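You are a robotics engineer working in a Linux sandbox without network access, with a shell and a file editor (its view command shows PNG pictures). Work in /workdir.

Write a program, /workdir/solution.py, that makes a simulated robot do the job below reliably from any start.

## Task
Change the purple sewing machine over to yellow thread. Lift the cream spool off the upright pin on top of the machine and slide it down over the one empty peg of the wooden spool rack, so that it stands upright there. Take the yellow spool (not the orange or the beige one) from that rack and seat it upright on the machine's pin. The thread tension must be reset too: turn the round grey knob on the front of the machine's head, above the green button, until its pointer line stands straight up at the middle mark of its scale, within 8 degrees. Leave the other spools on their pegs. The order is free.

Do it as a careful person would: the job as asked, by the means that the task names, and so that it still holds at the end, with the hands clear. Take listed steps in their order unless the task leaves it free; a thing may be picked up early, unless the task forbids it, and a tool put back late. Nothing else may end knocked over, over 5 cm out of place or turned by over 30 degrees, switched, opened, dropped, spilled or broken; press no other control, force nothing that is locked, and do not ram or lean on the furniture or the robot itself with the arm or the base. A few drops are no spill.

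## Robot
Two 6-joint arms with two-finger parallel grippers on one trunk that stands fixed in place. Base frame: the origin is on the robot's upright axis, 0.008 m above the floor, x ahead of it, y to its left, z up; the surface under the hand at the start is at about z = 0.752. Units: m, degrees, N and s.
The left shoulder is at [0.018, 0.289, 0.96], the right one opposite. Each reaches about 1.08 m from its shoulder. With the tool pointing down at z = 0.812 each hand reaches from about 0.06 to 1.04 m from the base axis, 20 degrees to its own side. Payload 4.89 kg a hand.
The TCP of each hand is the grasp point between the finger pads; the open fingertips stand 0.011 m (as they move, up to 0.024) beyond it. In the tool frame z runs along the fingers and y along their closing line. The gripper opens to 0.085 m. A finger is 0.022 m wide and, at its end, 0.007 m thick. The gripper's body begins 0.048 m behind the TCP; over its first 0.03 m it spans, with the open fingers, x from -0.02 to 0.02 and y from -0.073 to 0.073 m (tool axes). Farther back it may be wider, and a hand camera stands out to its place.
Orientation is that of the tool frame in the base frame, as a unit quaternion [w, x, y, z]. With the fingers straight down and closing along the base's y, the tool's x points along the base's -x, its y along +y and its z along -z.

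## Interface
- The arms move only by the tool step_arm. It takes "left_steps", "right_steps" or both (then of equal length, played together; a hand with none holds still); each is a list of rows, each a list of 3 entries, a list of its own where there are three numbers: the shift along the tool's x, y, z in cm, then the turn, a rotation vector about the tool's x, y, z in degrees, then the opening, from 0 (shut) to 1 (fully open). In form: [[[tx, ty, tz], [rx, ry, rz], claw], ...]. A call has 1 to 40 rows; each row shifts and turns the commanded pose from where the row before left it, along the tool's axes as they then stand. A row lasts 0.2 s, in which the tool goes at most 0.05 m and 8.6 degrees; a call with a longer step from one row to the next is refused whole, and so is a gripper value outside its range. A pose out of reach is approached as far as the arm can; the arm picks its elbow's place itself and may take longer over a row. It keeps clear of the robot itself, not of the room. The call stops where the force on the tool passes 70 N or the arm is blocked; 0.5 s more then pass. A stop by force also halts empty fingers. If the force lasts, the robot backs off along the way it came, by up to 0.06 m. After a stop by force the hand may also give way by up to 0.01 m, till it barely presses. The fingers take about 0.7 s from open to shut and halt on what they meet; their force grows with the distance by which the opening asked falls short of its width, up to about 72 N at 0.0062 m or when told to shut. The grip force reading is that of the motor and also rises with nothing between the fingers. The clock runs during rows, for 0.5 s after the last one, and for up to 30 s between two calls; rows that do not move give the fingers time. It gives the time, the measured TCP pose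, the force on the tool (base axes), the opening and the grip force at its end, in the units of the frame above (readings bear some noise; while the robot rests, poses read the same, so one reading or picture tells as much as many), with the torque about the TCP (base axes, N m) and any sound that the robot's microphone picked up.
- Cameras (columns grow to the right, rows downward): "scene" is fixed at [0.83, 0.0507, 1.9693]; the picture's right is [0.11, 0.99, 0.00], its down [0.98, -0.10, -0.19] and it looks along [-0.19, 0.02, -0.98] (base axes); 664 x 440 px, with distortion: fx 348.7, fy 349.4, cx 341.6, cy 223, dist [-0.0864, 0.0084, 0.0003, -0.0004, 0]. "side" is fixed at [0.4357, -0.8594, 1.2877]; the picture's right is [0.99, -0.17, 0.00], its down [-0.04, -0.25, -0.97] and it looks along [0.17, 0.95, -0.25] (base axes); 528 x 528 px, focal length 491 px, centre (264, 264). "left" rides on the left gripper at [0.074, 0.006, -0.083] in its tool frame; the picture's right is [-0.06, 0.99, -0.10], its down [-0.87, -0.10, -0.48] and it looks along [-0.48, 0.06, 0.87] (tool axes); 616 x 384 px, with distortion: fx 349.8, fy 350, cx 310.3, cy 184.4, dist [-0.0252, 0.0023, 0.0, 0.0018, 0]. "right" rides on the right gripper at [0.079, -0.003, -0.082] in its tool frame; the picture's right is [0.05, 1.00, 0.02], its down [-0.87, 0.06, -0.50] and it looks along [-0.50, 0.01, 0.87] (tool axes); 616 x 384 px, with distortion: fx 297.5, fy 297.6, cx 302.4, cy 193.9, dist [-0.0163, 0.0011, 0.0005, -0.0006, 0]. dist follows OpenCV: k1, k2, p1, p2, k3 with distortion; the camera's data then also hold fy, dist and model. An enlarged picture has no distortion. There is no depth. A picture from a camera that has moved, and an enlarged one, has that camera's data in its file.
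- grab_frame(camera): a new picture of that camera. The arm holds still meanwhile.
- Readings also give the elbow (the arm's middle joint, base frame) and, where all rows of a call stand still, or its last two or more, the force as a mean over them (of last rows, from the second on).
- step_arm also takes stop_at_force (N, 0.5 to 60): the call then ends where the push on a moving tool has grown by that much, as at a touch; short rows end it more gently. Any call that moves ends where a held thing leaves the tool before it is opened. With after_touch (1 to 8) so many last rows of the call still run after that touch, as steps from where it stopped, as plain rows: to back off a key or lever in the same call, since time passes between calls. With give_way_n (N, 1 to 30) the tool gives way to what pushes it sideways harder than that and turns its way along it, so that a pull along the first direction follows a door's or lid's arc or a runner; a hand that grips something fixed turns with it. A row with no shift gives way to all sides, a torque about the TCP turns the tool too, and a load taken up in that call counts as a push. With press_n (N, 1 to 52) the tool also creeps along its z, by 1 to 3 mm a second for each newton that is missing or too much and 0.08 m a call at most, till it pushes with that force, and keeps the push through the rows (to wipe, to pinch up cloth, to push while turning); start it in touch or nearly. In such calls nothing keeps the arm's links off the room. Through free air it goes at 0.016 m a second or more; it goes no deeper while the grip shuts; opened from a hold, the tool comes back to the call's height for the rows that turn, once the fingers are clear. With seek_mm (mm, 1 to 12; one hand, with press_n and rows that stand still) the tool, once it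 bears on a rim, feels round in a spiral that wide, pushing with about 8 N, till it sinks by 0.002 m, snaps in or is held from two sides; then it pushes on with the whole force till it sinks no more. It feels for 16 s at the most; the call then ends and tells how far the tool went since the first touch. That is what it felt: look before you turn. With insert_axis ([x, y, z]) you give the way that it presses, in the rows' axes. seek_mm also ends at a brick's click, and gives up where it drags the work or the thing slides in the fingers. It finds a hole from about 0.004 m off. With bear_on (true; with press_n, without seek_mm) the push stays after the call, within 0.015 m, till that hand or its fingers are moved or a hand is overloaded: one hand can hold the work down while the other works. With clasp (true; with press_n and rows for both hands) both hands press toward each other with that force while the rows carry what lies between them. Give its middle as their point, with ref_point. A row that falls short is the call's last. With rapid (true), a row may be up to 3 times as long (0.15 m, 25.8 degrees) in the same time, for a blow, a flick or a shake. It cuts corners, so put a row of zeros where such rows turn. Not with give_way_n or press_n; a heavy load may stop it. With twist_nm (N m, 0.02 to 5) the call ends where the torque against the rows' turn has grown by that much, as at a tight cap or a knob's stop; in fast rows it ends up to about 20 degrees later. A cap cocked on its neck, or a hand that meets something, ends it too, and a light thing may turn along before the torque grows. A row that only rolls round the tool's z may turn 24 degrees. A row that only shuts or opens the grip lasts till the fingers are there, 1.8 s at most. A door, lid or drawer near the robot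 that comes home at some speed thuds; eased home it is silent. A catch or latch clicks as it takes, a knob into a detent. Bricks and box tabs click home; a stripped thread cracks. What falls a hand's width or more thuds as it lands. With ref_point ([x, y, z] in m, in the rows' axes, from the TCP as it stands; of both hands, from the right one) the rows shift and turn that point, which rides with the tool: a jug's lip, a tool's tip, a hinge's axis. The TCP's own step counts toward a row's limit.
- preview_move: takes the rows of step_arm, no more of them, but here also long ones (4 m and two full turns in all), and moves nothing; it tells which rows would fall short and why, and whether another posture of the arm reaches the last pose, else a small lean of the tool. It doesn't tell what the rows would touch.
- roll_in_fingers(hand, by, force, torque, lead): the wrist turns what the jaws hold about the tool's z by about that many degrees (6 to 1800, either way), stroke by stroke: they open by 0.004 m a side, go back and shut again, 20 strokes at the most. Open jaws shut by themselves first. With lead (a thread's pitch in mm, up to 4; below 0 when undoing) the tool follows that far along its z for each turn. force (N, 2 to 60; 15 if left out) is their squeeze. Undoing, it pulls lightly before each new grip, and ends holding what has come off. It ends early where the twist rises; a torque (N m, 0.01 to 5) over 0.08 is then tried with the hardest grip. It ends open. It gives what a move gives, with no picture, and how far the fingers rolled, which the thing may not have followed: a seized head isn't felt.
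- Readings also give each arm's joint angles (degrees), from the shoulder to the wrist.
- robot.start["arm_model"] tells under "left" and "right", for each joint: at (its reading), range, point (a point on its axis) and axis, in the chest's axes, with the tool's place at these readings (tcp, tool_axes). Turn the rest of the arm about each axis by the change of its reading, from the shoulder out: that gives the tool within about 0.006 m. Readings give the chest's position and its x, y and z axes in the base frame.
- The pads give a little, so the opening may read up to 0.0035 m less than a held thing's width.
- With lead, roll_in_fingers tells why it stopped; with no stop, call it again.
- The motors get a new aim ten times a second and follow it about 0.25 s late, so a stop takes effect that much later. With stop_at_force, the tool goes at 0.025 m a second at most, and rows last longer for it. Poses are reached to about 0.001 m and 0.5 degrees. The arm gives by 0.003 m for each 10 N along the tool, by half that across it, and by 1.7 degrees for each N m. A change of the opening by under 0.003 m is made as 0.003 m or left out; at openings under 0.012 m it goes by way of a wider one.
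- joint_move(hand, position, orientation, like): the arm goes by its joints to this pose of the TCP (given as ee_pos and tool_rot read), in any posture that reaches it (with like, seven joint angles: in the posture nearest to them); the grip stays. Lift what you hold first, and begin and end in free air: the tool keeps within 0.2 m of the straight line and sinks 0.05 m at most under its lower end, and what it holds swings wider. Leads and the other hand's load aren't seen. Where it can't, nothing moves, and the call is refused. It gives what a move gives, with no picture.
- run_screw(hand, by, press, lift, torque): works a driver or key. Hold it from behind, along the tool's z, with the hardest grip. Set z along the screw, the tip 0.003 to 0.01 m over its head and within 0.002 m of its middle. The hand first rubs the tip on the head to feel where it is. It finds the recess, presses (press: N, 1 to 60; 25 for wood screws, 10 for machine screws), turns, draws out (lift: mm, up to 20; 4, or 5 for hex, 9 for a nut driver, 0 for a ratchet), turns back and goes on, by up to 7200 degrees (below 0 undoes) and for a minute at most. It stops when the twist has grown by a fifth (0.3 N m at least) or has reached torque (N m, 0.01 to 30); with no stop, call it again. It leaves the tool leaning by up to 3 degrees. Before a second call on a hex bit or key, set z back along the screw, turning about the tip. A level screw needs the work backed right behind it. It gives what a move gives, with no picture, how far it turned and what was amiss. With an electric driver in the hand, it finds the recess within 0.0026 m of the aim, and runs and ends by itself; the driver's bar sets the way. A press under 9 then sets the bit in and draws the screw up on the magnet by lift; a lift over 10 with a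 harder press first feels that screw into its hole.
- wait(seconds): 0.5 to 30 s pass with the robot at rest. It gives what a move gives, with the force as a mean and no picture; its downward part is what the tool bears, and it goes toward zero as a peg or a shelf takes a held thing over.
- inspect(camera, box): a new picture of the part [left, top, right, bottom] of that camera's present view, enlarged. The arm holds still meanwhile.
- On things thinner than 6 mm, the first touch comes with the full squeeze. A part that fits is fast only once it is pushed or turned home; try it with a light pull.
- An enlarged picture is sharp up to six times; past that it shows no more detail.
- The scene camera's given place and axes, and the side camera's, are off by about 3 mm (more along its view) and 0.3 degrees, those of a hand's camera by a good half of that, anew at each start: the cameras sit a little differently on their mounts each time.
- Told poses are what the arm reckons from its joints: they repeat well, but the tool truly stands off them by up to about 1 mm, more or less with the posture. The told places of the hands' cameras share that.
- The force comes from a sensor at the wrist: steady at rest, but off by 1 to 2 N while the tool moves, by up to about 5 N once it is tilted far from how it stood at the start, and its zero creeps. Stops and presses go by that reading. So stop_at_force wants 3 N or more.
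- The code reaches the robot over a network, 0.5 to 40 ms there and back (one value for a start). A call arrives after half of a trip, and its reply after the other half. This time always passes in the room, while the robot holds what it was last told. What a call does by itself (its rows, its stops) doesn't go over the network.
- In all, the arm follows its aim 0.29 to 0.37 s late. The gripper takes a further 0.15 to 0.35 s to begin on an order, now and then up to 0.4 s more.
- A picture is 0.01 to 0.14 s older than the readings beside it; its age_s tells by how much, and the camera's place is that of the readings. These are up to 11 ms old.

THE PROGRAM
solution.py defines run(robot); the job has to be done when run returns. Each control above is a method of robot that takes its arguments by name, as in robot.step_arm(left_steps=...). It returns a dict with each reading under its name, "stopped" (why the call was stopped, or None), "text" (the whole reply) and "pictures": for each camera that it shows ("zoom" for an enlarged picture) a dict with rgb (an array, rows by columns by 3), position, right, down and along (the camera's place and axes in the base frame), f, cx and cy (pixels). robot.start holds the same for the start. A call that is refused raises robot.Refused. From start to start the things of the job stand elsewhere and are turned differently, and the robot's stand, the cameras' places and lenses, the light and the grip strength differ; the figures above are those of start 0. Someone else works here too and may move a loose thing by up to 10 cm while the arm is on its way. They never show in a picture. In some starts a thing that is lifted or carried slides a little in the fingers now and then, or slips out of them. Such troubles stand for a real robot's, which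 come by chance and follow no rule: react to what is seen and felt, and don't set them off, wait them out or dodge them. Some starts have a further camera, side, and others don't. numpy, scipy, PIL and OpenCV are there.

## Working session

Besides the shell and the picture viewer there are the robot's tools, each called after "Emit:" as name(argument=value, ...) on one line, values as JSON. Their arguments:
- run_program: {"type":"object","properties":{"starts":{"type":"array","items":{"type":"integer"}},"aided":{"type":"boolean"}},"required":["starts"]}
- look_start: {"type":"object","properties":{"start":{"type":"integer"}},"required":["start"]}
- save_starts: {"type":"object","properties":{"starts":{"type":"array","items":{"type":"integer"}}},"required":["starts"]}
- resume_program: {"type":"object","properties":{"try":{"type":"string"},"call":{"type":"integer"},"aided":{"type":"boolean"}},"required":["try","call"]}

Start 0 reads:
clock: 0.0
left_ee_pos: [0.3397, 0.1891, 1.3054]
left_tool_rot: [0.001, 0.0, 1.0, 0.001]
left_wrist_force: [0.0, 0.0, 0.0]
left_wrist_torque: [0.0, 0.0, 0.0]
left_finger_gap: 0.0851
left_finger_force: 0.1
left_joint angles: [18.0, -15.4, 0.0, 78.5, 63.2, 90.1, 17.9]
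left_elbow: [-0.049, 0.4479, 1.3701]
right_ee_pos: [0.3788, -0.084, 1.2957]
right_tool_rot: [0.0, 0.0, 1.0, 0.0]
right_wrist_force: [0.0, 0.0, 0.0]
right_wrist_torque: [0.0, 0.0, 0.0]
right_finger_gap: 0.0851
right_finger_force: 0.1
right_joint angles: [29.7, -2.3, 0.0, 69.4, 67.0, 90.0, 29.7]
right_elbow: [0.041, -0.4231, 1.3852]
chest position: [0.0, 0.0001, 0.9598]
chest axes: [[1.0, 0.0, 0.0], [0.0, 1.0, 0.0], [0.0, 0.0, 1.0]]
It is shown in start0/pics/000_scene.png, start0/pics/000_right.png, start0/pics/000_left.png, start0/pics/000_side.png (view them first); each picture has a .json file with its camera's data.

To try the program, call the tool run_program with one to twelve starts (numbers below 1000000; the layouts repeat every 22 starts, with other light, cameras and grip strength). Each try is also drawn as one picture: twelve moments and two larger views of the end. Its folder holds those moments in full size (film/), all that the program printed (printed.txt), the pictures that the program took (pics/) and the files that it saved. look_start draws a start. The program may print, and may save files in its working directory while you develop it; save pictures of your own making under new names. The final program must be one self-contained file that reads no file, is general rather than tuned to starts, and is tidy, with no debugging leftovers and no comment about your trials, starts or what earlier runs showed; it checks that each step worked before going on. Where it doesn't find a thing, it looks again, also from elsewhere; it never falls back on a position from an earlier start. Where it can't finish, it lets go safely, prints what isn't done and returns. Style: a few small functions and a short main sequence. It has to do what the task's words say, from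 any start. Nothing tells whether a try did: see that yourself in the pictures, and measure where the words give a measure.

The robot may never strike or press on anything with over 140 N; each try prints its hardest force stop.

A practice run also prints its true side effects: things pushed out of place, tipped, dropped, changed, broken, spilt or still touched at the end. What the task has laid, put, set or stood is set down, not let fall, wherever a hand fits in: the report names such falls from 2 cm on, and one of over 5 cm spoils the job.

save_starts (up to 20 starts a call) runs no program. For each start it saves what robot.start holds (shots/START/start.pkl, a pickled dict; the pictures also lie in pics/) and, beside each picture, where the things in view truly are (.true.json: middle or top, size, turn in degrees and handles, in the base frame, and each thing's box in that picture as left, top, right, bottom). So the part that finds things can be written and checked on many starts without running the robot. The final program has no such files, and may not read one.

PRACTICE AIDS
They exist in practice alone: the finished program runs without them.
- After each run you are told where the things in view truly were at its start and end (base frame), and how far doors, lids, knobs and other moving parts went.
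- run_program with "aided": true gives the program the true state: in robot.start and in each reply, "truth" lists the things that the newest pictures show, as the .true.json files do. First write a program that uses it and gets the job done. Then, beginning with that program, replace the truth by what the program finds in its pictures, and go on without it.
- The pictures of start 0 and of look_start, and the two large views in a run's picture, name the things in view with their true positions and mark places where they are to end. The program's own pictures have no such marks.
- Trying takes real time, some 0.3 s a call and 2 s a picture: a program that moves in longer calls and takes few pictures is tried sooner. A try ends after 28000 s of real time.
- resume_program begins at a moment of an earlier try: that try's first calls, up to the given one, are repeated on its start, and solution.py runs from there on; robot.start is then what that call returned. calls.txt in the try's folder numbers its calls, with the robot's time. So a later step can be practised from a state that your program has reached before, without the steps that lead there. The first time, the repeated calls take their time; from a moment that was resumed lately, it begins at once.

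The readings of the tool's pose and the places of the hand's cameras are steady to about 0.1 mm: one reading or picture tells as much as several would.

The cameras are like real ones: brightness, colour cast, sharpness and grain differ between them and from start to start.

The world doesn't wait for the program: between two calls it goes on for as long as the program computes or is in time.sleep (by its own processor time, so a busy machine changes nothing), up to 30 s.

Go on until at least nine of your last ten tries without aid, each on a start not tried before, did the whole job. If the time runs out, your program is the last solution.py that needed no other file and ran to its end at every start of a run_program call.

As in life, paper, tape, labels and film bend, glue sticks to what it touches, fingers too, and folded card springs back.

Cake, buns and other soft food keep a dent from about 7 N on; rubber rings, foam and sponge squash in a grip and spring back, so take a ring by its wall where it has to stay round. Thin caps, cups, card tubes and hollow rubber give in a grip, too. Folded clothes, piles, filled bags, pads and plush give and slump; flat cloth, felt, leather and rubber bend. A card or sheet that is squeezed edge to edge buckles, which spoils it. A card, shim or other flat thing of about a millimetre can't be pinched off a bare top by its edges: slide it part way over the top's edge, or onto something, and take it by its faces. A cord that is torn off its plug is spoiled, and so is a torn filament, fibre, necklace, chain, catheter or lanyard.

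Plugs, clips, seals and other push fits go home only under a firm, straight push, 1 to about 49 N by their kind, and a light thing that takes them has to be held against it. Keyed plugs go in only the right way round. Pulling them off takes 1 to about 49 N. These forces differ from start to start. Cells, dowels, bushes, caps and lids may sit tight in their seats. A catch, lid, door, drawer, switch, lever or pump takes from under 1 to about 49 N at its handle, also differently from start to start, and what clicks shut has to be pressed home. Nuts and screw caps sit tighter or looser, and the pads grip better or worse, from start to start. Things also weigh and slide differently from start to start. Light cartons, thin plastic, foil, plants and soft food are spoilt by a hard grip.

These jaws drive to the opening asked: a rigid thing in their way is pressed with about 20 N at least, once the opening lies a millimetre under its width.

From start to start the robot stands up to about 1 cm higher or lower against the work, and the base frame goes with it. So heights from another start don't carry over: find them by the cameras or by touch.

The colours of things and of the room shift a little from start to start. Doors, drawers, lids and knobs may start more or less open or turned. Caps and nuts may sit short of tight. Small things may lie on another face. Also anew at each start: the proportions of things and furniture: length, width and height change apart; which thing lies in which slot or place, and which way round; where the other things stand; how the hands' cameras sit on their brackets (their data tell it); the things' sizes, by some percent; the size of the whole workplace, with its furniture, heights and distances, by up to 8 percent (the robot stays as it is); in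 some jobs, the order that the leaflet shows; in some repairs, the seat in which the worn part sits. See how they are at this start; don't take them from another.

```bash
cd /workdir; ls -laR . | head -60; for f in start0/pics/*.json; do echo $f; cat $f; echo; done; nproc; python3 -c "import cv2, scipy, numpy; print(cv2.__version__, scipy.__version__, numpy.__version__)"
```

```text
.:
total 16
drwxr-xr-x  4 agent agent 4096 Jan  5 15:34 .
drwxr-xr-x 22 root  root  4096 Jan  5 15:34 ..
drwxr-xr-x  2 agent agent 4096 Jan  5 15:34 pics
drwxr-xr-x  3 agent agent 4096 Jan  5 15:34 start0

./pics:
total 8
drwxr-xr-x 2 agent agent 4096 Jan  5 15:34 .
drwxr-xr-x 4 agent agent 4096 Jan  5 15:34 ..

./start0:
total 12
drwxr-xr-x 3 agent agent 4096 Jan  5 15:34 .
drwxr-xr-x 4 agent agent 4096 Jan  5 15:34 ..
drwxr-xr-x 2 agent agent 4096 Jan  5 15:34 pics

./start0/pics:
total 1360
drwxr-xr-x 2 agent agent   4096 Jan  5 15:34 .
drwxr-xr-x 3 agent agent   4096 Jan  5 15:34 ..
-rw-r--r-- 1 agent agent    273 Jan  1  1970 000_left.json
-rw-r--r-- 1 agent agent 306484 Jan  1  1970 000_left.png
-rw-r--r-- 1 agent agent    277 Jan  1  1970 000_right.json
-rw-r--r-- 1 agent agent 318363 Jan  1  1970 000_right.png
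-rw-r--r-- 1 agent agent    270 Jan  1  1970 000_scene.json
-rw-r--r-- 1 agent agent 383480 Jan  1  1970 000_scene.png
-rw-r--r-- 1 agent agent    199 Jan  1  1970 000_side.json
-rw-r--r-- 1 agent agent 352710 Jan  1  1970 000_side.png
start0/pics/000_left.json
{"position": [0.2666, 0.1957, 1.3886], "right": [0.0585, 0.9929, 0.1036], "down": [0.8728, -0.1012, 0.4774], "along": [0.4845, 0.0624, -0.8726], "f": 349.8, "cx": 310.3, "cy": 184.4, "fy": 350.0, "dist": [-0.0252, 0.0023, 0.0, 0.0018, 0], "model": "radial", "age_s": 0.101}
start0/pics/000_right.json
{"position": [0.2998, -0.0882, 1.378], "right": [-0.0533, 0.9983, -0.0194], "down": [0.8666, 0.0559, 0.496], "along": [0.4962, 0.0096, -0.8681], "f": 297.5, "cx": 302.4, "cy": 193.9, "fy": 297.6, "dist": [-0.0163, 0.0011, 0.0005, -0.0006, 0], "model": "radial", "age_s": 0.109}
start0/pics/000_scene.json
{"position": [0.83, 0.0507, 1.9693], "right": [0.1069, 0.9943, 0.0], "down": [0.9767, -0.105, -0.1871], "along": [-0.186, 0.02, -0.9823], "f": 348.7, "cx": 341.6, "cy": 223.0, "fy": 349.4, "dist": [-0.0864, 0.0084, 0.0003, -0.0004, 0], "model": "radial", "age_s": 0.112}
start0/pics/000_side.json
{"position": [0.4357, -0.8594, 1.2877], "right": [0.9853, -0.1708, 0.0], "down": [-0.0433, -0.2498, -0.9673], "along": [0.1652, 0.9531, -0.2535], "f": 490.8, "cx": 264.0, "cy": 264.0, "age_s": 0.095}
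2
4.12.0 1.16.1 2.3.5
```

View /workdir/start0/pics/000_scene.png

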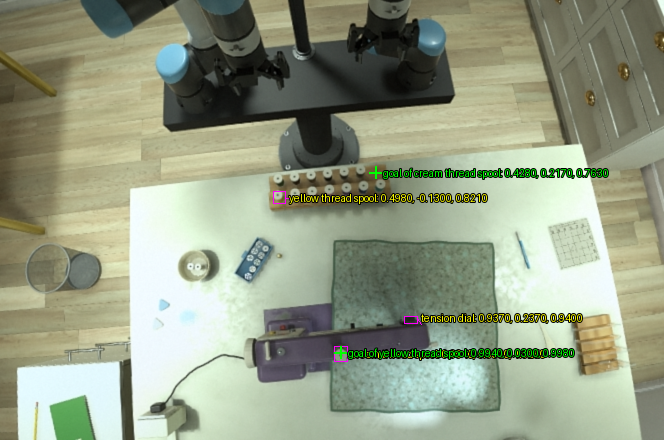

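View /workdir/start0/pics/000_right.png

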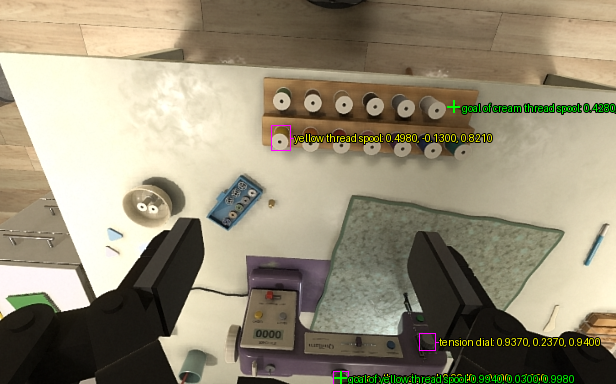

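View /workdir/start0/pics/000_left.png

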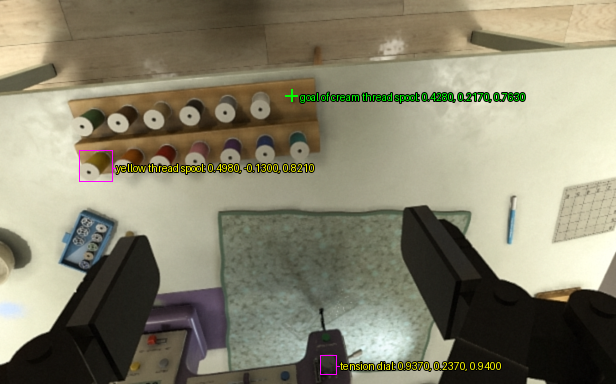

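View /workdir/start0/pics/000_side.png

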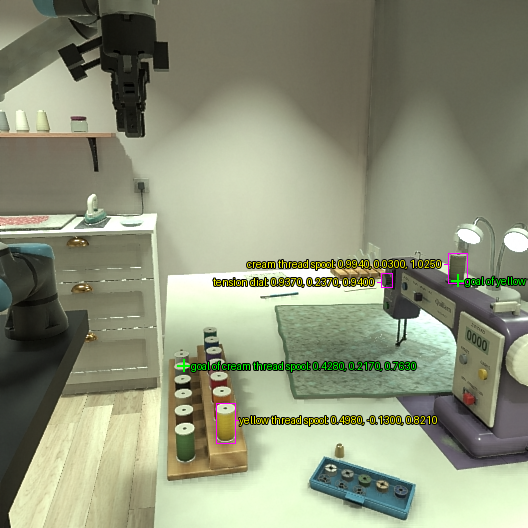

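Emit:
save_starts(starts=[0,1,2,3,4,5,6,7,8,9,10,11,12,13,14,15,16,17,18,19])

```text
shots/0: start.pkl, pics/000_scene.true.json, pics/000_right.true.json, pics/000_left.true.json, pics/000_side.true.json
shots/1: start.pkl, pics/000_scene.true.json, pics/000_right.true.json, pics/000_left.true.json, pics/000_side.true.json
shots/2: start.pkl, pics/000_scene.true.json, pics/000_right.true.json, pics/000_left.true.json, pics/000_side.true.json
shots/3: start.pkl, pics/000_scene.true.json, pics/000_right.true.json, pics/000_left.true.json, pics/000_side.true.json
shots/4: start.pkl, pics/000_scene.true.json, pics/000_right.true.json, pics/000_left.true.json, pics/000_side.true.json
shots/5: start.pkl, pics/000_scene.true.json, pics/000_right.true.json, pics/000_left.true.json, pics/000_side.true.json
shots/6: start.pkl, pics/000_scene.true.json, pics/000_right.true.json, pics/000_left.true.json, pics/000_side.true.json
shots/7: start.pkl, pics/000_scene.true.json, pics/000_right.true.json, pics/000_left.true.json, pics/000_side.true.json
shots/8: start.pkl, pics/000_scene.true.json, pics/000_right.true.json, pics/000_left.true.json, pics/000_side.true.json
shots/9: start.pkl, pics/000_scene.true.json, pics/000_right.true.json, pics/000_left.true.json, pics/000_side.true.json
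shots/10: start.pkl, pics/000_scene.true.json, pics/000_right.true.json, pics/000_left.true.json, pics/000_side.true.json
shots/11: start.pkl, pics/000_scene.true.json, pics/000_right.true.json, pics/000_left.true.json, pics/000_side.true.json
shots/12: start.pkl, pics/000_scene.true.json, pics/000_right.true.json, pics/000_left.true.json, pics/000_side.true.json
shots/13: start.pkl, pics/000_scene.true.json, pics/000_right.true.json, pics/000_left.true.json, pics/000_side.true.json
shots/14: start.pkl, pics/000_scene.true.json, pics/000_right.true.json, pics/000_left.true.json, pics/000_side.true.json
shots/15: start.pkl, pics/000_scene.true.json, pics/000_right.true.json, pics/000_left.true.json, pics/000_side.true.json
shots/16: start.pkl, pics/000_scene.true.json, pics/000_right.true.json, pics/000_left.true.json, pics/000_side.true.json
shots/17: start.pkl, pics/000_scene.true.json, pics/000_right.true.json, pics/000_left.true.json, pics/000_side.true.json
shots/18: start.pkl, pics/000_scene.true.json, pics/000_right.true.json, pics/000_left.true.json, pics/000_side.true.json
shots/19: start.pkl, pics/000_scene.true.json, pics/000_right.true.json, pics/000_left.true.json, pics/000_side.true.json
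```

Emit:
save_starts(starts=[20,21,22,23,24,25,26,27,28,29,30,31,32,33,34,35,36,37,38,39])

```text
shots/20: start.pkl, pics/000_scene.true.json, pics/000_right.true.json, pics/000_left.true.json, pics/000_side.true.json
shots/21: start.pkl, pics/000_scene.true.json, pics/000_right.true.json, pics/000_left.true.json, pics/000_side.true.json
shots/22: start.pkl, pics/000_scene.true.json, pics/000_right.true.json, pics/000_left.true.json, pics/000_side.true.json
shots/23: start.pkl, pics/000_scene.true.json, pics/000_right.true.json, pics/000_left.true.json, pics/000_side.true.json
shots/24: start.pkl, pics/000_scene.true.json, pics/000_right.true.json, pics/000_left.true.json, pics/000_side.true.json
shots/25: start.pkl, pics/000_scene.true.json, pics/000_right.true.json, pics/000_left.true.json, pics/000_side.true.json
shots/26: start.pkl, pics/000_scene.true.json, pics/000_right.true.json, pics/000_left.true.json, pics/000_side.true.json
shots/27: start.pkl, pics/000_scene.true.json, pics/000_right.true.json, pics/000_left.true.json, pics/000_side.true.json
shots/28: start.pkl, pics/000_scene.true.json, pics/000_right.true.json, pics/000_left.true.json, pics/000_side.true.json
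shots/29: start.pkl, pics/000_scene.true.json, pics/000_right.true.json, pics/000_left.true.json, pics/000_side.true.json
shots/30: start.pkl, pics/000_scene.true.json, pics/000_right.true.json, pics/000_left.true.json, pics/000_side.true.json
shots/31: start.pkl, pics/000_scene.true.json, pics/000_right.true.json, pics/000_left.true.json, pics/000_side.true.json
shots/32: start.pkl, pics/000_scene.true.json, pics/000_right.true.json, pics/000_left.true.json, pics/000_side.true.json
shots/33: start.pkl, pics/000_scene.true.json, pics/000_right.true.json, pics/000_left.true.json, pics/000_side.true.json
shots/34: start.pkl, pics/000_scene.true.json, pics/000_right.true.json, pics/000_left.true.json, pics/000_side.true.json
shots/35: start.pkl, pics/000_scene.true.json, pics/000_right.true.json, pics/000_left.true.json, pics/000_side.true.json
shots/36: start.pkl, pics/000_scene.true.json, pics/000_right.true.json, pics/000_left.true.json, pics/000_side.true.json
shots/37: start.pkl, pics/000_scene.true.json, pics/000_right.true.json, pics/000_left.true.json, pics/000_side.true.json
shots/38: start.pkl, pics/000_scene.true.json, pics/000_right.true.json, pics/000_left.true.json, pics/000_side.true.json
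shots/39: start.pkl, pics/000_scene.true.json, pics/000_right.true.json, pics/000_left.true.json, pics/000_side.true.json
```

```bash
cd /workdir; ls shots/0 shots/0/pics shots/1/pics; for f in shots/0/pics/*.true.json; do echo $f; cat $f; echo; done; python3 -c "
import pickle
d=pickle.load(open('shots/0/start.pkl','rb'))
for k,v in d.items():
    if k!='pictures': print(k,':',v)
for k,v in d['pictures'].items():
    print(k,{a:(b if a!='rgb' else b.shape) for a,b in v.items()})
"
```

```text
shots/0:
pics
start.pkl

shots/0/pics:
000_left.json
000_left.png
000_left.true.json
000_right.json
000_right.png
000_right.true.json
000_scene.json
000_scene.png
000_scene.true.json
000_side.json
000_side.png
000_side.true.json

shots/1/pics:
000_left.json
000_left.png
000_left.true.json
000_right.json
000_right.png
000_right.true.json
000_scene.json
000_scene.png
000_scene.true.json
000_side.json
000_side.png
000_side.true.json
shots/0/pics/000_left.true.json
{"time_s": 0.0, "things": [{"name": "cream thread spool", "centre": [0.994, 0.03, 1.025], "size": [0.032, 0.032, 0.055], "yaw": -90.0, "tilt": 0, "foot_top_z": [0.998, 1.053]}, {"name": "free rack peg", "top": [0.428, 0.217, 0.763], "size": [0.04, 0.04], "yaw": -90.0}, {"name": "yellow thread spool", "centre": [0.498, -0.13, 0.821], "size": [0.032, 0.032, 0.055], "yaw": 65.0, "tilt": 0, "foot_top_z": [0.794, 0.849], "box": [79, 150, 112, 181]}, {"name": "spool pin", "top": [0.994, 0.03, 0.998], "size": [0.04, 0.04], "yaw": -90.0}, {"name": "tension dial", "centre": [0.937, 0.237, 0.94], "handles": [[0.935, 0.237, 0.94]], "moves": "turns", "axis": [1.0, 0.0, 0.0], "pivot": [0.942, 0.237, 0.94], "now": -38.0, "shut_open": [-40.0, 40.0], "box": [320, 355, 336, 374]}]}
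shots/0/pics/000_right.true.json
{"time_s": 0.0, "things": [{"name": "cream thread spool", "centre": [0.994, 0.03, 1.025], "size": [0.032, 0.032, 0.055], "yaw": -90.0, "tilt": 0, "foot_top_z": [0.998, 1.053], "box": [333, 371, 348, 384]}, {"name": "free rack peg", "top": [0.428, 0.217, 0.763], "size": [0.04, 0.04], "yaw": -90.0}, {"name": "yellow thread spool", "centre": [0.498, -0.13, 0.821], "size": [0.032, 0.032, 0.055], "yaw": 65.0, "tilt": 0, "foot_top_z": [0.794, 0.849], "box": [271, 125, 290, 150]}, {"name": "spool pin", "top": [0.994, 0.03, 0.998], "size": [0.04, 0.04], "yaw": -90.0}, {"name": "tension dial", "centre": [0.937, 0.237, 0.94], "handles": [[0.935, 0.237, 0.94]], "moves": "turns", "axis": [1.0, 0.0, 0.0], "pivot": [0.942, 0.237, 0.94], "now": -38.0, "shut_open": [-40.0, 40.0], "box": [419, 333, 435, 350]}]}
shots/0/pics/000_scene.true.json
{"time_s": 0.0, "things": [{"name": "cream thread spool", "centre": [0.994, 0.03, 1.025], "size": [0.032, 0.032, 0.055], "yaw": -90.0, "tilt": 0, "foot_top_z": [0.998, 1.053], "box": [334, 346, 347, 361]}, {"name": "free rack peg", "top": [0.428, 0.217, 0.763], "size": [0.04, 0.04], "yaw": -90.0}, {"name": "yellow thread spool", "centre": [0.498, -0.13, 0.821], "size": [0.032, 0.032, 0.055], "yaw": 65.0, "tilt": 0, "foot_top_z": [0.794, 0.849], "box": [273, 191, 285, 203]}, {"name": "spool pin", "top": [0.994, 0.03, 0.998], "size": [0.04, 0.04], "yaw": -90.0}, {"name": "tension dial", "centre": [0.937, 0.237, 0.94], "handles": [[0.935, 0.237, 0.94]], "moves": "turns", "axis": [1.0, 0.0, 0.0], "pivot": [0.942, 0.237, 0.94], "now": -38.0, "shut_open": [-40.0, 40.0], "box": [404, 316, 417, 323]}]}
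shots/0/pics/000_side.true.json
{"time_s": 0.0, "things": [{"name": "cream thread spool", "centre": [0.994, 0.03, 1.025], "size": [0.032, 0.032, 0.055], "yaw": -90.0, "tilt": 0, "foot_top_z": [0.998, 1.053], "box": [448, 253, 467, 283]}, {"name": "free rack peg", "top": [0.428, 0.217, 0.763], "size": [0.04, 0.04], "yaw": -90.0}, {"name": "yellow thread spool", "centre": [0.498, -0.13, 0.821], "size": [0.032, 0.032, 0.055], "yaw": 65.0, "tilt": 0, "foot_top_z": [0.794, 0.849], "box": [216, 403, 235, 443]}, {"name": "spool pin", "top": [0.994, 0.03, 0.998], "size": [0.04, 0.04], "yaw": -90.0}, {"name": "tension dial", "centre": [0.937, 0.237, 0.94], "handles": [[0.935, 0.237, 0.94]], "moves": "turns", "axis": [1.0, 0.0, 0.0], "pivot": [0.942, 0.237, 0.94], "now": -38.0, "shut_open": [-40.0, 40.0], "box": [381, 273, 392, 287]}]}
stopped : None
text : clock: 0.0
left_ee_pos: [0.3397, 0.1891, 1.3054]
left_tool_rot: [0.001, 0.0, 1.0, 0.001]
left_wrist_force: [0.0, 0.0, 0.0]
left_wrist_torque: [0.0, 0.0, 0.0]
left_finger_gap: 0.0851
left_finger_force: 0.1
left_joint angles: [18.0, -15.4, 0.0, 78.5, 63.2, 90.1, 17.9]
left_elbow: [-0.049, 0.4479, 1.3701]
right_ee_pos: [0.3788, -0.084, 1.2957]
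right_tool_rot: [0.0, 0.0, 1.0, 0.0]
right_wrist_force: [0.0, 0.0, 0.0]
right_wrist_torque: [0.0, 0.0, 0.0]
right_finger_gap: 0.0851
right_finger_force: 0.1
right_joint angles: [29.7, -2.3, 0.0, 69.4, 67.0, 90.0, 29.7]
right_elbow: [0.041, -0.4231, 1.3852]
chest position: [0.0, 0.0001, 0.9598]
chest axes: [[1.0, 0.0, 0.0], [0.0, 1.0, 0.0], [0.0, 0.0, 1.0]]
clock : 0.0
left_ee_pos : [0.3397, 0.1891, 1.3054]
left_tool_rot : [0.001, 0.0, 1.0, 0.001]
left_wrist_force : [0.0, 0.0, 0.0]
left_wrist_torque : [0.0, 0.0, 0.0]
left_finger_gap : 0.0851
left_finger_force : 0.1
left_joint angles : [18.0, -15.4, 0.0, 78.5, 63.2, 90.1, 17.9]
left_elbow : [-0.049, 0.4479, 1.3701]
right_ee_pos : [0.3788, -0.084, 1.2957]
right_tool_rot : [0.0, 0.0, 1.0, 0.0]
right_wrist_force : [0.0, 0.0, 0.0]
right_wrist_torque : [0.0, 0.0, 0.0]
right_finger_gap : 0.0851
right_finger_force : 0.1
right_joint angles : [29.7, -2.3, 0.0, 69.4, 67.0, 90.0, 29.7]
right_elbow : [0.041, -0.4231, 1.3852]
chest position : [0.0, 0.0001, 0.9598]
chest axes : [[1.0, 0.0, 0.0], [0.0, 1.0, 0.0], [0.0, 0.0, 1.0]]
arm_model : {'left': {'at': [17.97, -15.39, 0.0, 78.48, 63.18, 90.11, 17.92], 'range': [[-170.0, 170.0], [-95.0, 112.0], [0.0, 0.0], [2.0, 164.0], [-66.0, 273.0], [-170.0, 170.0], [-175.0, 175.0]], 'point': [[0.06, 0.42, 0.0], [0.0174, 0.2887, 0.0], [0.0174, 0.2887, 0.0], [-0.0495, 0.4481, 0.4098], [0.283, 0.3403, 0.5872], [0.2439, 0.2195, 0.5872], [0.3392, 0.1888, 0.4873]], 'axis': [[0.0, 0.0, -1.0], [0.3085, 0.9512, 0.0], [0.0, 0.0, 0.0], [0.3085, 0.9512, 0.0], [-0.3085, -0.9512, 0.0], [0.9512, -0.3085, 0.0016], [-0.0021, -0.0013, 1.0]], 'slides': [False, False, False, False, False, False, False], 'tcp': [0.3395, 0.189, 0.3453], 'tool_axes': [[-1.0, 0.0008, -0.0021], [0.0008, 1.0, 0.0013], [0.0021, 0.0013, -1.0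]]}, 'right': {'at': [29.69, -2.35, 0.0, 69.37, 67.03, 90.0, 29.7], 'range': [[-170.0, 170.0], [-95.0, 112.0], [0.0, 0.0], [2.0, 164.0], [-66.0, 273.0], [-170.0, 170.0], [-175.0, 175.0]], 'point': [[0.06, -0.42, 0.0], [-0.0084, -0.3001, 0.0], [-0.0084, -0.3001, 0.0], [0.0414, -0.4225, 0.4246], [0.3549, -0.2438, 0.5777], [0.292, -0.1335, 0.5777], [0.3789, -0.0839, 0.4777]], 'axis': [[0.0, 0.0, 1.0], [-0.4953, 0.8687, 0.0], [0.0, 0.0, 0.0], [-0.4953, 0.8687, 0.0], [0.4953, -0.8687, 0.0], [-0.8687, -0.4953, -0.0002], [0.0002, 0.0001, -1.0]], 'slides': [False, False, False, False, False, False, False], 'tcp': [0.3789, -0.0839, 0.3356], 'tool_axes': [[-1.0, 0.0001, -0.0002], [0.0001, 1.0, 0.0001], [0.0002, 0.0001, -1.0]]}}
scene {'position': array([0.83  , 0.0507, 1.9693]), 'right': array([0.1069, 0.9943, 0.    ]), 'down': array([ 0.9767, -0.105 , -0.1871]), 'along': array([-0.186 ,  0.02  , -0.9823]), 'f': 348.7, 'cx': 341.6, 'cy': 223.0, 'fy': 349.4, 'dist': array([-0.0864,  0.0084,  0.0003, -0.0004,  0.    ]), 'model': 'radial', 'age_s': 0.112, 'rgb': (440, 664, 3)}
right {'position': array([ 0.2998, -0.0882,  1.378 ]), 'right': array([-0.0533,  0.9983, -0.0194]), 'down': array([0.8666, 0.0559, 0.496 ]), 'along': array([ 0.4962,  0.0096, -0.8681]), 'f': 297.5, 'cx': 302.4, 'cy': 193.9, 'fy': 297.6, 'dist': array([-0.0163,  0.0011,  0.0005, -0.0006,  0.    ]), 'model': 'radial', 'age_s': 0.109, 'rgb': (384, 616, 3)}
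left {'position': array([0.2666, 0.1957, 1.3886]), 'right': array([0.0585, 0.9929, 0.1036]), 'down': array([ 0.8728, -0.1012,  0.4774]), 'along': array([ 0.4845,  0.0624, -0.8726]), 'f': 349.8, 'cx': 310.3, 'cy': 184.4, 'fy': 350.0, 'dist': array([-0.0252,  0.0023,  0.    ,  0.0018,  0.    ]), 'model': 'radial', 'age_s': 0.101, 'rgb': (384, 616, 3)}
side {'position': array([ 0.4357, -0.8594,  1.2877]), 'right': array([ 0.9853, -0.1708,  0.    ]), 'down': array([-0.0433, -0.2498, -0.9673]), 'along': array([ 0.1652,  0.9531, -0.2535]), 'f': 490.8, 'cx': 264.0, 'cy': 264.0, 'age_s': 0.095, 'rgb': (528, 528, 3)}
```

```bash
cd /workdir; cat > summ.py <<'E'
import json,pickle,sys
import numpy as np
for s in range(40):
    t={x['name']:x for x in json.load(open(f'shots/{s}/pics/000_scene.true.json'))['things']}
    d=pickle.load(open(f'shots/{s}/start.pkl','rb'))
    c=t['cream thread spool'];p=t['free rack peg'];y=t['yellow thread spool'];k=t['tension dial']
    print(s,'cream',c['centre'],c['size'][1:],c['yaw'],'peg',p['top'],p['yaw'],'yel',y['centre'],y['size'][1:],'dial',k['pivot'],k['axis'],k['now'],k['shut_open'],'L',np.round(d['left_ee_pos'],2),'R',np.round(d['right_ee_pos'],2),len(d['pictures']))
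E
python3 summ.py
cat > mont.py <<'E'
import cv2,numpy as np,sys
def mont(files,out,cols,scale=1):
    ims=[cv2.imread(f) if isinstance(f,str) else f for f in files]
    h=max(i.shape[0] for i in ims);w=max(i.shape[1] for i in ims)
    rows=(len(ims)+cols-1)//cols
    M=np.zeros((rows*h,cols*w,3),np.uint8)
    for n,i in enumerate(ims):
        M[(n//cols)*h:(n//cols)*h+i.shape[0],(n%cols)*w:(n%cols)*w+i.shape[1]]=i
    if scale!=1: M=cv2.resize(M,None,fx=scale,fy=scale,interpolation=cv2.INTER_AREA if scale<1 else cv2.INTER_CUBIC)
    cv2.imwrite(out,M)
if __name__=='__main__':
    mont(sys.argv[4:],sys.argv[1],int(sys.argv[2]),float(sys.argv[3]))
E
mkdir -p my; python3 mont.py my/scene_a.png 3 1 shots/{1,2,3,4,5,6,7,8,9}/pics/000_scene.png;  python3 mont.py my/side_a.png 3 1 shots/{1,2,3,4,5,6}/pics/000_side.png
```

```text
0 cream [0.994, 0.03, 1.025] [0.032, 0.055] -90.0 peg [0.428, 0.217, 0.763] -90.0 yel [0.498, -0.13, 0.821] [0.032, 0.055] dial [0.942, 0.237, 0.94] [1.0, 0.0, 0.0] -38.0 [-40.0, 40.0] L [0.34 0.19 1.31] R [ 0.38 -0.08  1.3 ] 4
1 cream [0.981, 0.039, 1.024] [0.032, 0.055] -87.0 peg [0.483, 0.159, 0.763] -84.0 yel [0.589, -0.179, 0.82] [0.032, 0.055] dial [0.917, 0.243, 0.939] [1.0, 0.05, 0.0] -38.0 [-40.0, 40.0] L [0.43 0.2  1.26] R [ 0.46 -0.11  1.21] 4
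2 cream [0.977, -0.012, 1.037] [0.032, 0.055] -84.0 peg [0.471, -0.02, 0.776] -81.0 yel [0.591, -0.353, 0.833] [0.032, 0.055] dial [0.905, 0.189, 0.952] [0.99, 0.1, 0.0] -38.0 [-40.0, 40.0] L [0.36 0.14 1.3 ] R [ 0.41 -0.24  1.27] 4
3 cream [0.876, -0.09, 1.027] [0.032, 0.055] -95.0 peg [0.343, -0.036, 0.765] -81.0 yel [0.463, -0.369, 0.823] [0.032, 0.055] dial [0.842, 0.121, 0.942] [1.0, -0.09, 0.0] -38.0 [-40.0, 40.0] L [0.46 0.13 1.21] R [ 0.49 -0.28  1.25] 4
4 cream [0.888, -0.035, 1.032] [0.032, 0.055] -90.0 peg [0.416, 0.001, 0.771] -98.0 yel [0.437, -0.353, 0.828] [0.032, 0.055] dial [0.835, 0.172, 0.947] [1.0, 0.0, 0.0] -38.0 [-40.0, 40.0] L [0.37 0.13 1.27] R [ 0.35 -0.17  1.32] 4
5 cream [0.953, 0.05, 1.039] [0.032, 0.055] -90.0 peg [0.479, 0.085, 0.778] -95.0 yel [0.514, -0.268, 0.835] [0.032, 0.055] dial [0.9, 0.257, 0.954] [1.0, 0.0, 0.0] -38.0 [-40.0, 40.0] L [0.42 0.22 1.26] R [ 0.45 -0.16  1.22] 4
6 cream [0.874, -0.085, 1.031] [0.032, 0.055] -92.0 peg [0.412, -0.039, 0.77] -97.0 yel [0.439, -0.393, 0.827] [0.032, 0.055] dial [0.828, 0.124, 0.946] [1.0, -0.03, 0.0] -38.0 [-40.0, 40.0] L [0.38 0.07 1.26] R [ 0.49 -0.28  1.24] 4
7 cream [0.964, 0.088, 1.038] [0.032, 0.055] -86.0 peg [0.487, 0.39, 0.776] -95.0 yel [0.525, 0.037, 0.834] [0.032, 0.055] dial [0.898, 0.29, 0.953] [1.0, 0.07, 0.0] -38.0 [-40.0, 40.0] L [0.47 0.38 1.26] R [ 0.39 -0.04  1.25] 4
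8 cream [0.97, -0.134, 1.034] [0.032, 0.055] -97.0 peg [0.471, -0.054, 0.773] -90.0 yel [0.54, -0.402, 0.83] [0.032, 0.055] dial [0.944, 0.078, 0.949] [0.99, -0.12, 0.0] -38.0 [-40.0, 40.0] L [0.37 0.1  1.31] R [ 0.34 -0.19  1.33] 4
9 cream [0.88, 0.126, 1.042] [0.032, 0.055] -83.0 peg [0.326, 0.389, 0.78] -73.0 yel [0.495, 0.077, 0.838] [0.032, 0.055] dial [0.803, 0.326, 0.956] [0.99, 0.12, 0.0] -38.0 [-40.0, 40.0] L [0.49 0.41 1.25] R [ 0.39 -0.04  1.26] 4
10 cream [0.874, 0.141, 1.025] [0.032, 0.055] -84.0 peg [0.343, 0.145, 0.764] -72.0 yel [0.514, -0.166, 0.821] [0.032, 0.055] dial [0.799, 0.341, 0.94] [0.99, 0.11, 0.0] -38.0 [-40.0, 40.0] L [0.37 0.29 1.32] R [ 0.38 -0.08  1.3 ] 4
11 cream [1.003, 0.155, 1.036] [0.032, 0.055] -85.0 peg [0.426, 0.303, 0.774] -86.0 yel [0.518, -0.039, 0.832] [0.032, 0.055] dial [0.933, 0.357, 0.95] [1.0, 0.09, 0.0] -38.0 [-40.0, 40.0] L [0.44 0.35 1.25] R [ 0.38 -0.05  1.22] 4
12 cream [0.838, -0.078, 1.029] [0.032, 0.055] -95.0 peg [0.367, 0.109, 0.767] -96.0 yel [0.398, -0.244, 0.825] [0.032, 0.055] dial [0.806, 0.133, 0.943] [1.0, -0.09, 0.0] -38.0 [-40.0, 40.0] L [0.46 0.12 1.21] R [ 0.44 -0.17  1.25] 4
13 cream [0.96, 0.032, 1.036] [0.032, 0.055] -89.0 peg [0.488, 0.157, 0.775] -92.0 yel [0.544, -0.194, 0.832] [0.032, 0.055] dial [0.904, 0.238, 0.951] [1.0, 0.02, 0.0] -38.0 [-40.0, 40.0] L [0.36 0.15 1.29] R [ 0.37 -0.11  1.25] 4
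14 cream [0.867, 0.043, 1.038] [0.032, 0.055] -84.0 peg [0.373, 0.012, 0.776] -80.0 yel [0.498, -0.32, 0.834] [0.032, 0.055] dial [0.796, 0.244, 0.952] [1.0, 0.1, 0.0] -38.0 [-40.0, 40.0] L [0.35 0.17 1.3 ] R [ 0.34 -0.19  1.34] 4
15 cream [0.918, -0.002, 1.042] [0.032, 0.055] -91.0 peg [0.365, 0.194, 0.78] -91.0 yel [0.429, -0.155, 0.838] [0.032, 0.055] dial [0.87, 0.206, 0.956] [1.0, -0.02, 0.0] -38.0 [-40.0, 40.0] L [0.35 0.16 1.3 ] R [ 0.37 -0.13  1.29] 4
16 cream [0.852, 0.044, 1.024] [0.032, 0.055] -89.0 peg [0.374, 0.034, 0.762] -91.0 yel [0.435, -0.315, 0.82] [0.032, 0.055] dial [0.798, 0.25, 0.938] [1.0, 0.01, 0.0] -38.0 [-40.0, 40.0] L [0.46 0.13 1.21] R [ 0.36 -0.16  1.31] 4
17 cream [0.971, -0.132, 1.04] [0.032, 0.055] -91.0 peg [0.521, 0.009, 0.779] -104.0 yel [0.504, -0.345, 0.836] [0.032, 0.055] dial [0.922, 0.076, 0.955] [1.0, -0.02, 0.0] -38.0 [-40.0, 40.0] L [0.37 0.11 1.29] R [ 0.34 -0.18  1.29] 4
18 cream [0.984, -0.033, 1.024] [0.032, 0.055] -87.0 peg [0.514, -0.022, 0.763] -96.0 yel [0.546, -0.375, 0.82] [0.032, 0.055] dial [0.923, 0.172, 0.939] [1.0, 0.04, 0.0] -38.0 [-40.0, 40.0] L [0.38 0.08 1.24] R [ 0.49 -0.28  1.25] 4
19 cream [0.966, -0.001, 1.029] [0.032, 0.055] -89.0 peg [0.433, 0.009, 0.768] -78.0 yel [0.572, -0.317, 0.825] [0.032, 0.055] dial [0.909, 0.205, 0.944] [1.0, 0.02, 0.0] -38.0 [-40.0, 40.0] L [0.51 0.22 1.21] R [ 0.44 -0.18  1.25] 4
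20 cream [0.988, -0.044, 1.034] [0.032, 0.055] -91.0 peg [0.451, 0.153, 0.772] -94.0 yel [0.494, -0.199, 0.83] [0.032, 0.055] dial [0.941, 0.164, 0.948] [1.0, -0.02, 0.0] -38.0 [-40.0, 40.0] L [0.35 0.17 1.32] R [ 0.37 -0.11  1.25] 4
21 cream [0.896, 0.128, 1.039] [0.032, 0.055] -85.0 peg [0.336, 0.266, 0.778] -78.0 yel [0.473, -0.061, 0.835] [0.032, 0.055] dial [0.824, 0.329, 0.954] [1.0, 0.1, 0.0] -38.0 [-40.0, 40.0] L [0.33 0.2  1.35] R [ 0.38 -0.07  1.27] 4
22 cream [0.994, 0.03, 1.025] [0.032, 0.055] -90.0 peg [0.428, 0.217, 0.763] -90.0 yel [0.498, -0.13, 0.821] [0.032, 0.055] dial [0.942, 0.237, 0.94] [1.0, 0.0, 0.0] -38.0 [-40.0, 40.0] L [0.48 0.29 1.25] R [ 0.38 -0.08  1.25] 4
23 cream [0.981, 0.039, 1.024] [0.032, 0.055] -87.0 peg [0.483, 0.159, 0.763] -84.0 yel [0.589, -0.179, 0.82] [0.032, 0.055] dial [0.917, 0.243, 0.939] [1.0, 0.05, 0.0] -38.0 [-40.0, 40.0] L [0.33 0.21 1.33] R [ 0.36 -0.15  1.3 ] 4
24 cream [0.977, -0.012, 1.037] [0.032, 0.055] -84.0 peg [0.471, -0.02, 0.776] -81.0 yel [0.591, -0.353, 0.833] [0.032, 0.055] dial [0.905, 0.189, 0.952] [0.99, 0.1, 0.0] -38.0 [-40.0, 40.0] L [0.44 0.18 1.25] R [ 0.42 -0.22  1.27] 4
25 cream [0.876, -0.09, 1.027] [0.032, 0.055] -95.0 peg [0.343, -0.036, 0.765] -81.0 yel [0.463, -0.369, 0.823] [0.032, 0.055] dial [0.842, 0.121, 0.942] [1.0, -0.09, 0.0] -38.0 [-40.0, 40.0] L [0.38 0.06 1.26] R [ 0.33 -0.2   1.33] 4
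26 cream [0.888, -0.035, 1.032] [0.032, 0.055] -90.0 peg [0.416, 0.001, 0.771] -98.0 yel [0.437, -0.353, 0.828] [0.032, 0.055] dial [0.835, 0.172, 0.947] [1.0, 0.0, 0.0] -38.0 [-40.0, 40.0] L [0.45 0.14 1.21] R [ 0.48 -0.29  1.25] 4
27 cream [0.953, 0.051, 1.039] [0.032, 0.055] -90.0 peg [0.479, 0.085, 0.778] -95.0 yel [0.514, -0.268, 0.835] [0.032, 0.055] dial [0.9, 0.257, 0.954] [1.0, 0.0, 0.0] -38.0 [-40.0, 40.0] L [0.41 0.23 1.29] R [ 0.37 -0.12  1.3 ] 4
28 cream [0.874, -0.085, 1.031] [0.032, 0.055] -92.0 peg [0.412, -0.039, 0.77] -97.0 yel [0.439, -0.393, 0.827] [0.032, 0.055] dial [0.828, 0.124, 0.946] [1.0, -0.03, 0.0] -38.0 [-40.0, 40.0] L [0.37 0.12 1.28] R [ 0.4  -0.26  1.3 ] 4
29 cream [0.964, 0.088, 1.038] [0.032, 0.055] -86.0 peg [0.487, 0.39, 0.776] -95.0 yel [0.525, 0.037, 0.834] [0.032, 0.055] dial [0.898, 0.29, 0.953] [1.0, 0.07, 0.0] -38.0 [-40.0, 40.0] L [0.32 0.22 1.32] R [ 0.38 -0.07  1.22] 4
30 cream [0.97, -0.134, 1.034] [0.032, 0.055] -97.0 peg [0.471, -0.054, 0.773] -90.0 yel [0.54, -0.402, 0.83] [0.032, 0.055] dial [0.944, 0.078, 0.949] [0.99, -0.12, 0.0] -38.0 [-40.0, 40.0] L [0.38 0.06 1.29] R [ 0.33 -0.2   1.31] 4
31 cream [0.88, 0.126, 1.042] [0.032, 0.055] -83.0 peg [0.326, 0.389, 0.78] -73.0 yel [0.495, 0.077, 0.838] [0.032, 0.055] dial [0.803, 0.326, 0.956] [0.99, 0.12, 0.0] -38.0 [-40.0, 40.0] L [0.36 0.31 1.34] R [ 0.39 -0.02  1.29] 4
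32 cream [0.874, 0.141, 1.025] [0.032, 0.055] -84.0 peg [0.343, 0.145, 0.764] -72.0 yel [0.514, -0.166, 0.821] [0.032, 0.055] dial [0.799, 0.341, 0.94] [0.99, 0.11, 0.0] -38.0 [-40.0, 40.0] L [0.32 0.21 1.31] R [ 0.38 -0.07  1.3 ] 4
33 cream [1.003, 0.155, 1.036] [0.032, 0.055] -85.0 peg [0.426, 0.303, 0.774] -86.0 yel [0.518, -0.039, 0.832] [0.032, 0.055] dial [0.933, 0.357, 0.95] [1.0, 0.09, 0.0] -38.0 [-40.0, 40.0] L [0.47 0.3  1.24] R [ 0.38 -0.05  1.22] 4
34 cream [0.838, -0.079, 1.029] [0.032, 0.055] -95.0 peg [0.368, 0.109, 0.767] -96.0 yel [0.398, -0.244, 0.825] [0.032, 0.055] dial [0.806, 0.132, 0.943] [1.0, -0.09, 0.0] -38.0 [-40.0, 40.0] L [0.35 0.17 1.29] R [ 0.35 -0.17  1.31] 4
35 cream [0.96, 0.032, 1.036] [0.032, 0.055] -89.0 peg [0.488, 0.157, 0.775] -92.0 yel [0.544, -0.194, 0.832] [0.032, 0.055] dial [0.904, 0.238, 0.951] [1.0, 0.02, 0.0] -38.0 [-40.0, 40.0] L [0.36 0.15 1.32] R [ 0.44 -0.18  1.22] 4
36 cream [0.867, 0.043, 1.038] [0.032, 0.055] -84.0 peg [0.373, 0.012, 0.776] -80.0 yel [0.498, -0.32, 0.834] [0.032, 0.055] dial [0.796, 0.244, 0.952] [1.0, 0.1, 0.0] -38.0 [-40.0, 40.0] L [0.44 0.17 1.22] R [ 0.36 -0.16  1.32] 4
37 cream [0.918, -0.002, 1.042] [0.032, 0.055] -91.0 peg [0.365, 0.194, 0.78] -91.0 yel [0.429, -0.155, 0.838] [0.032, 0.055] dial [0.87, 0.206, 0.956] [1.0, -0.02, 0.0] -38.0 [-40.0, 40.0] L [0.36 0.15 1.3 ] R [ 0.36 -0.15  1.3 ] 4
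38 cream [0.852, 0.044, 1.024] [0.032, 0.055] -89.0 peg [0.374, 0.034, 0.762] -91.0 yel [0.435, -0.315, 0.82] [0.032, 0.055] dial [0.798, 0.25, 0.938] [1.0, 0.01, 0.0] -38.0 [-40.0, 40.0] L [0.45 0.15 1.21] R [ 0.35 -0.16  1.32] 4
39 cream [0.971, -0.132, 1.04] [0.032, 0.055] -91.0 peg [0.521, 0.008, 0.779] -104.0 yel [0.504, -0.346, 0.836] [0.032, 0.055] dial [0.922, 0.076, 0.955] [1.0, -0.02, 0.0] -38.0 [-40.0, 40.0] L [0.46 0.13 1.22] R [ 0.45 -0.33  1.28] 4
```

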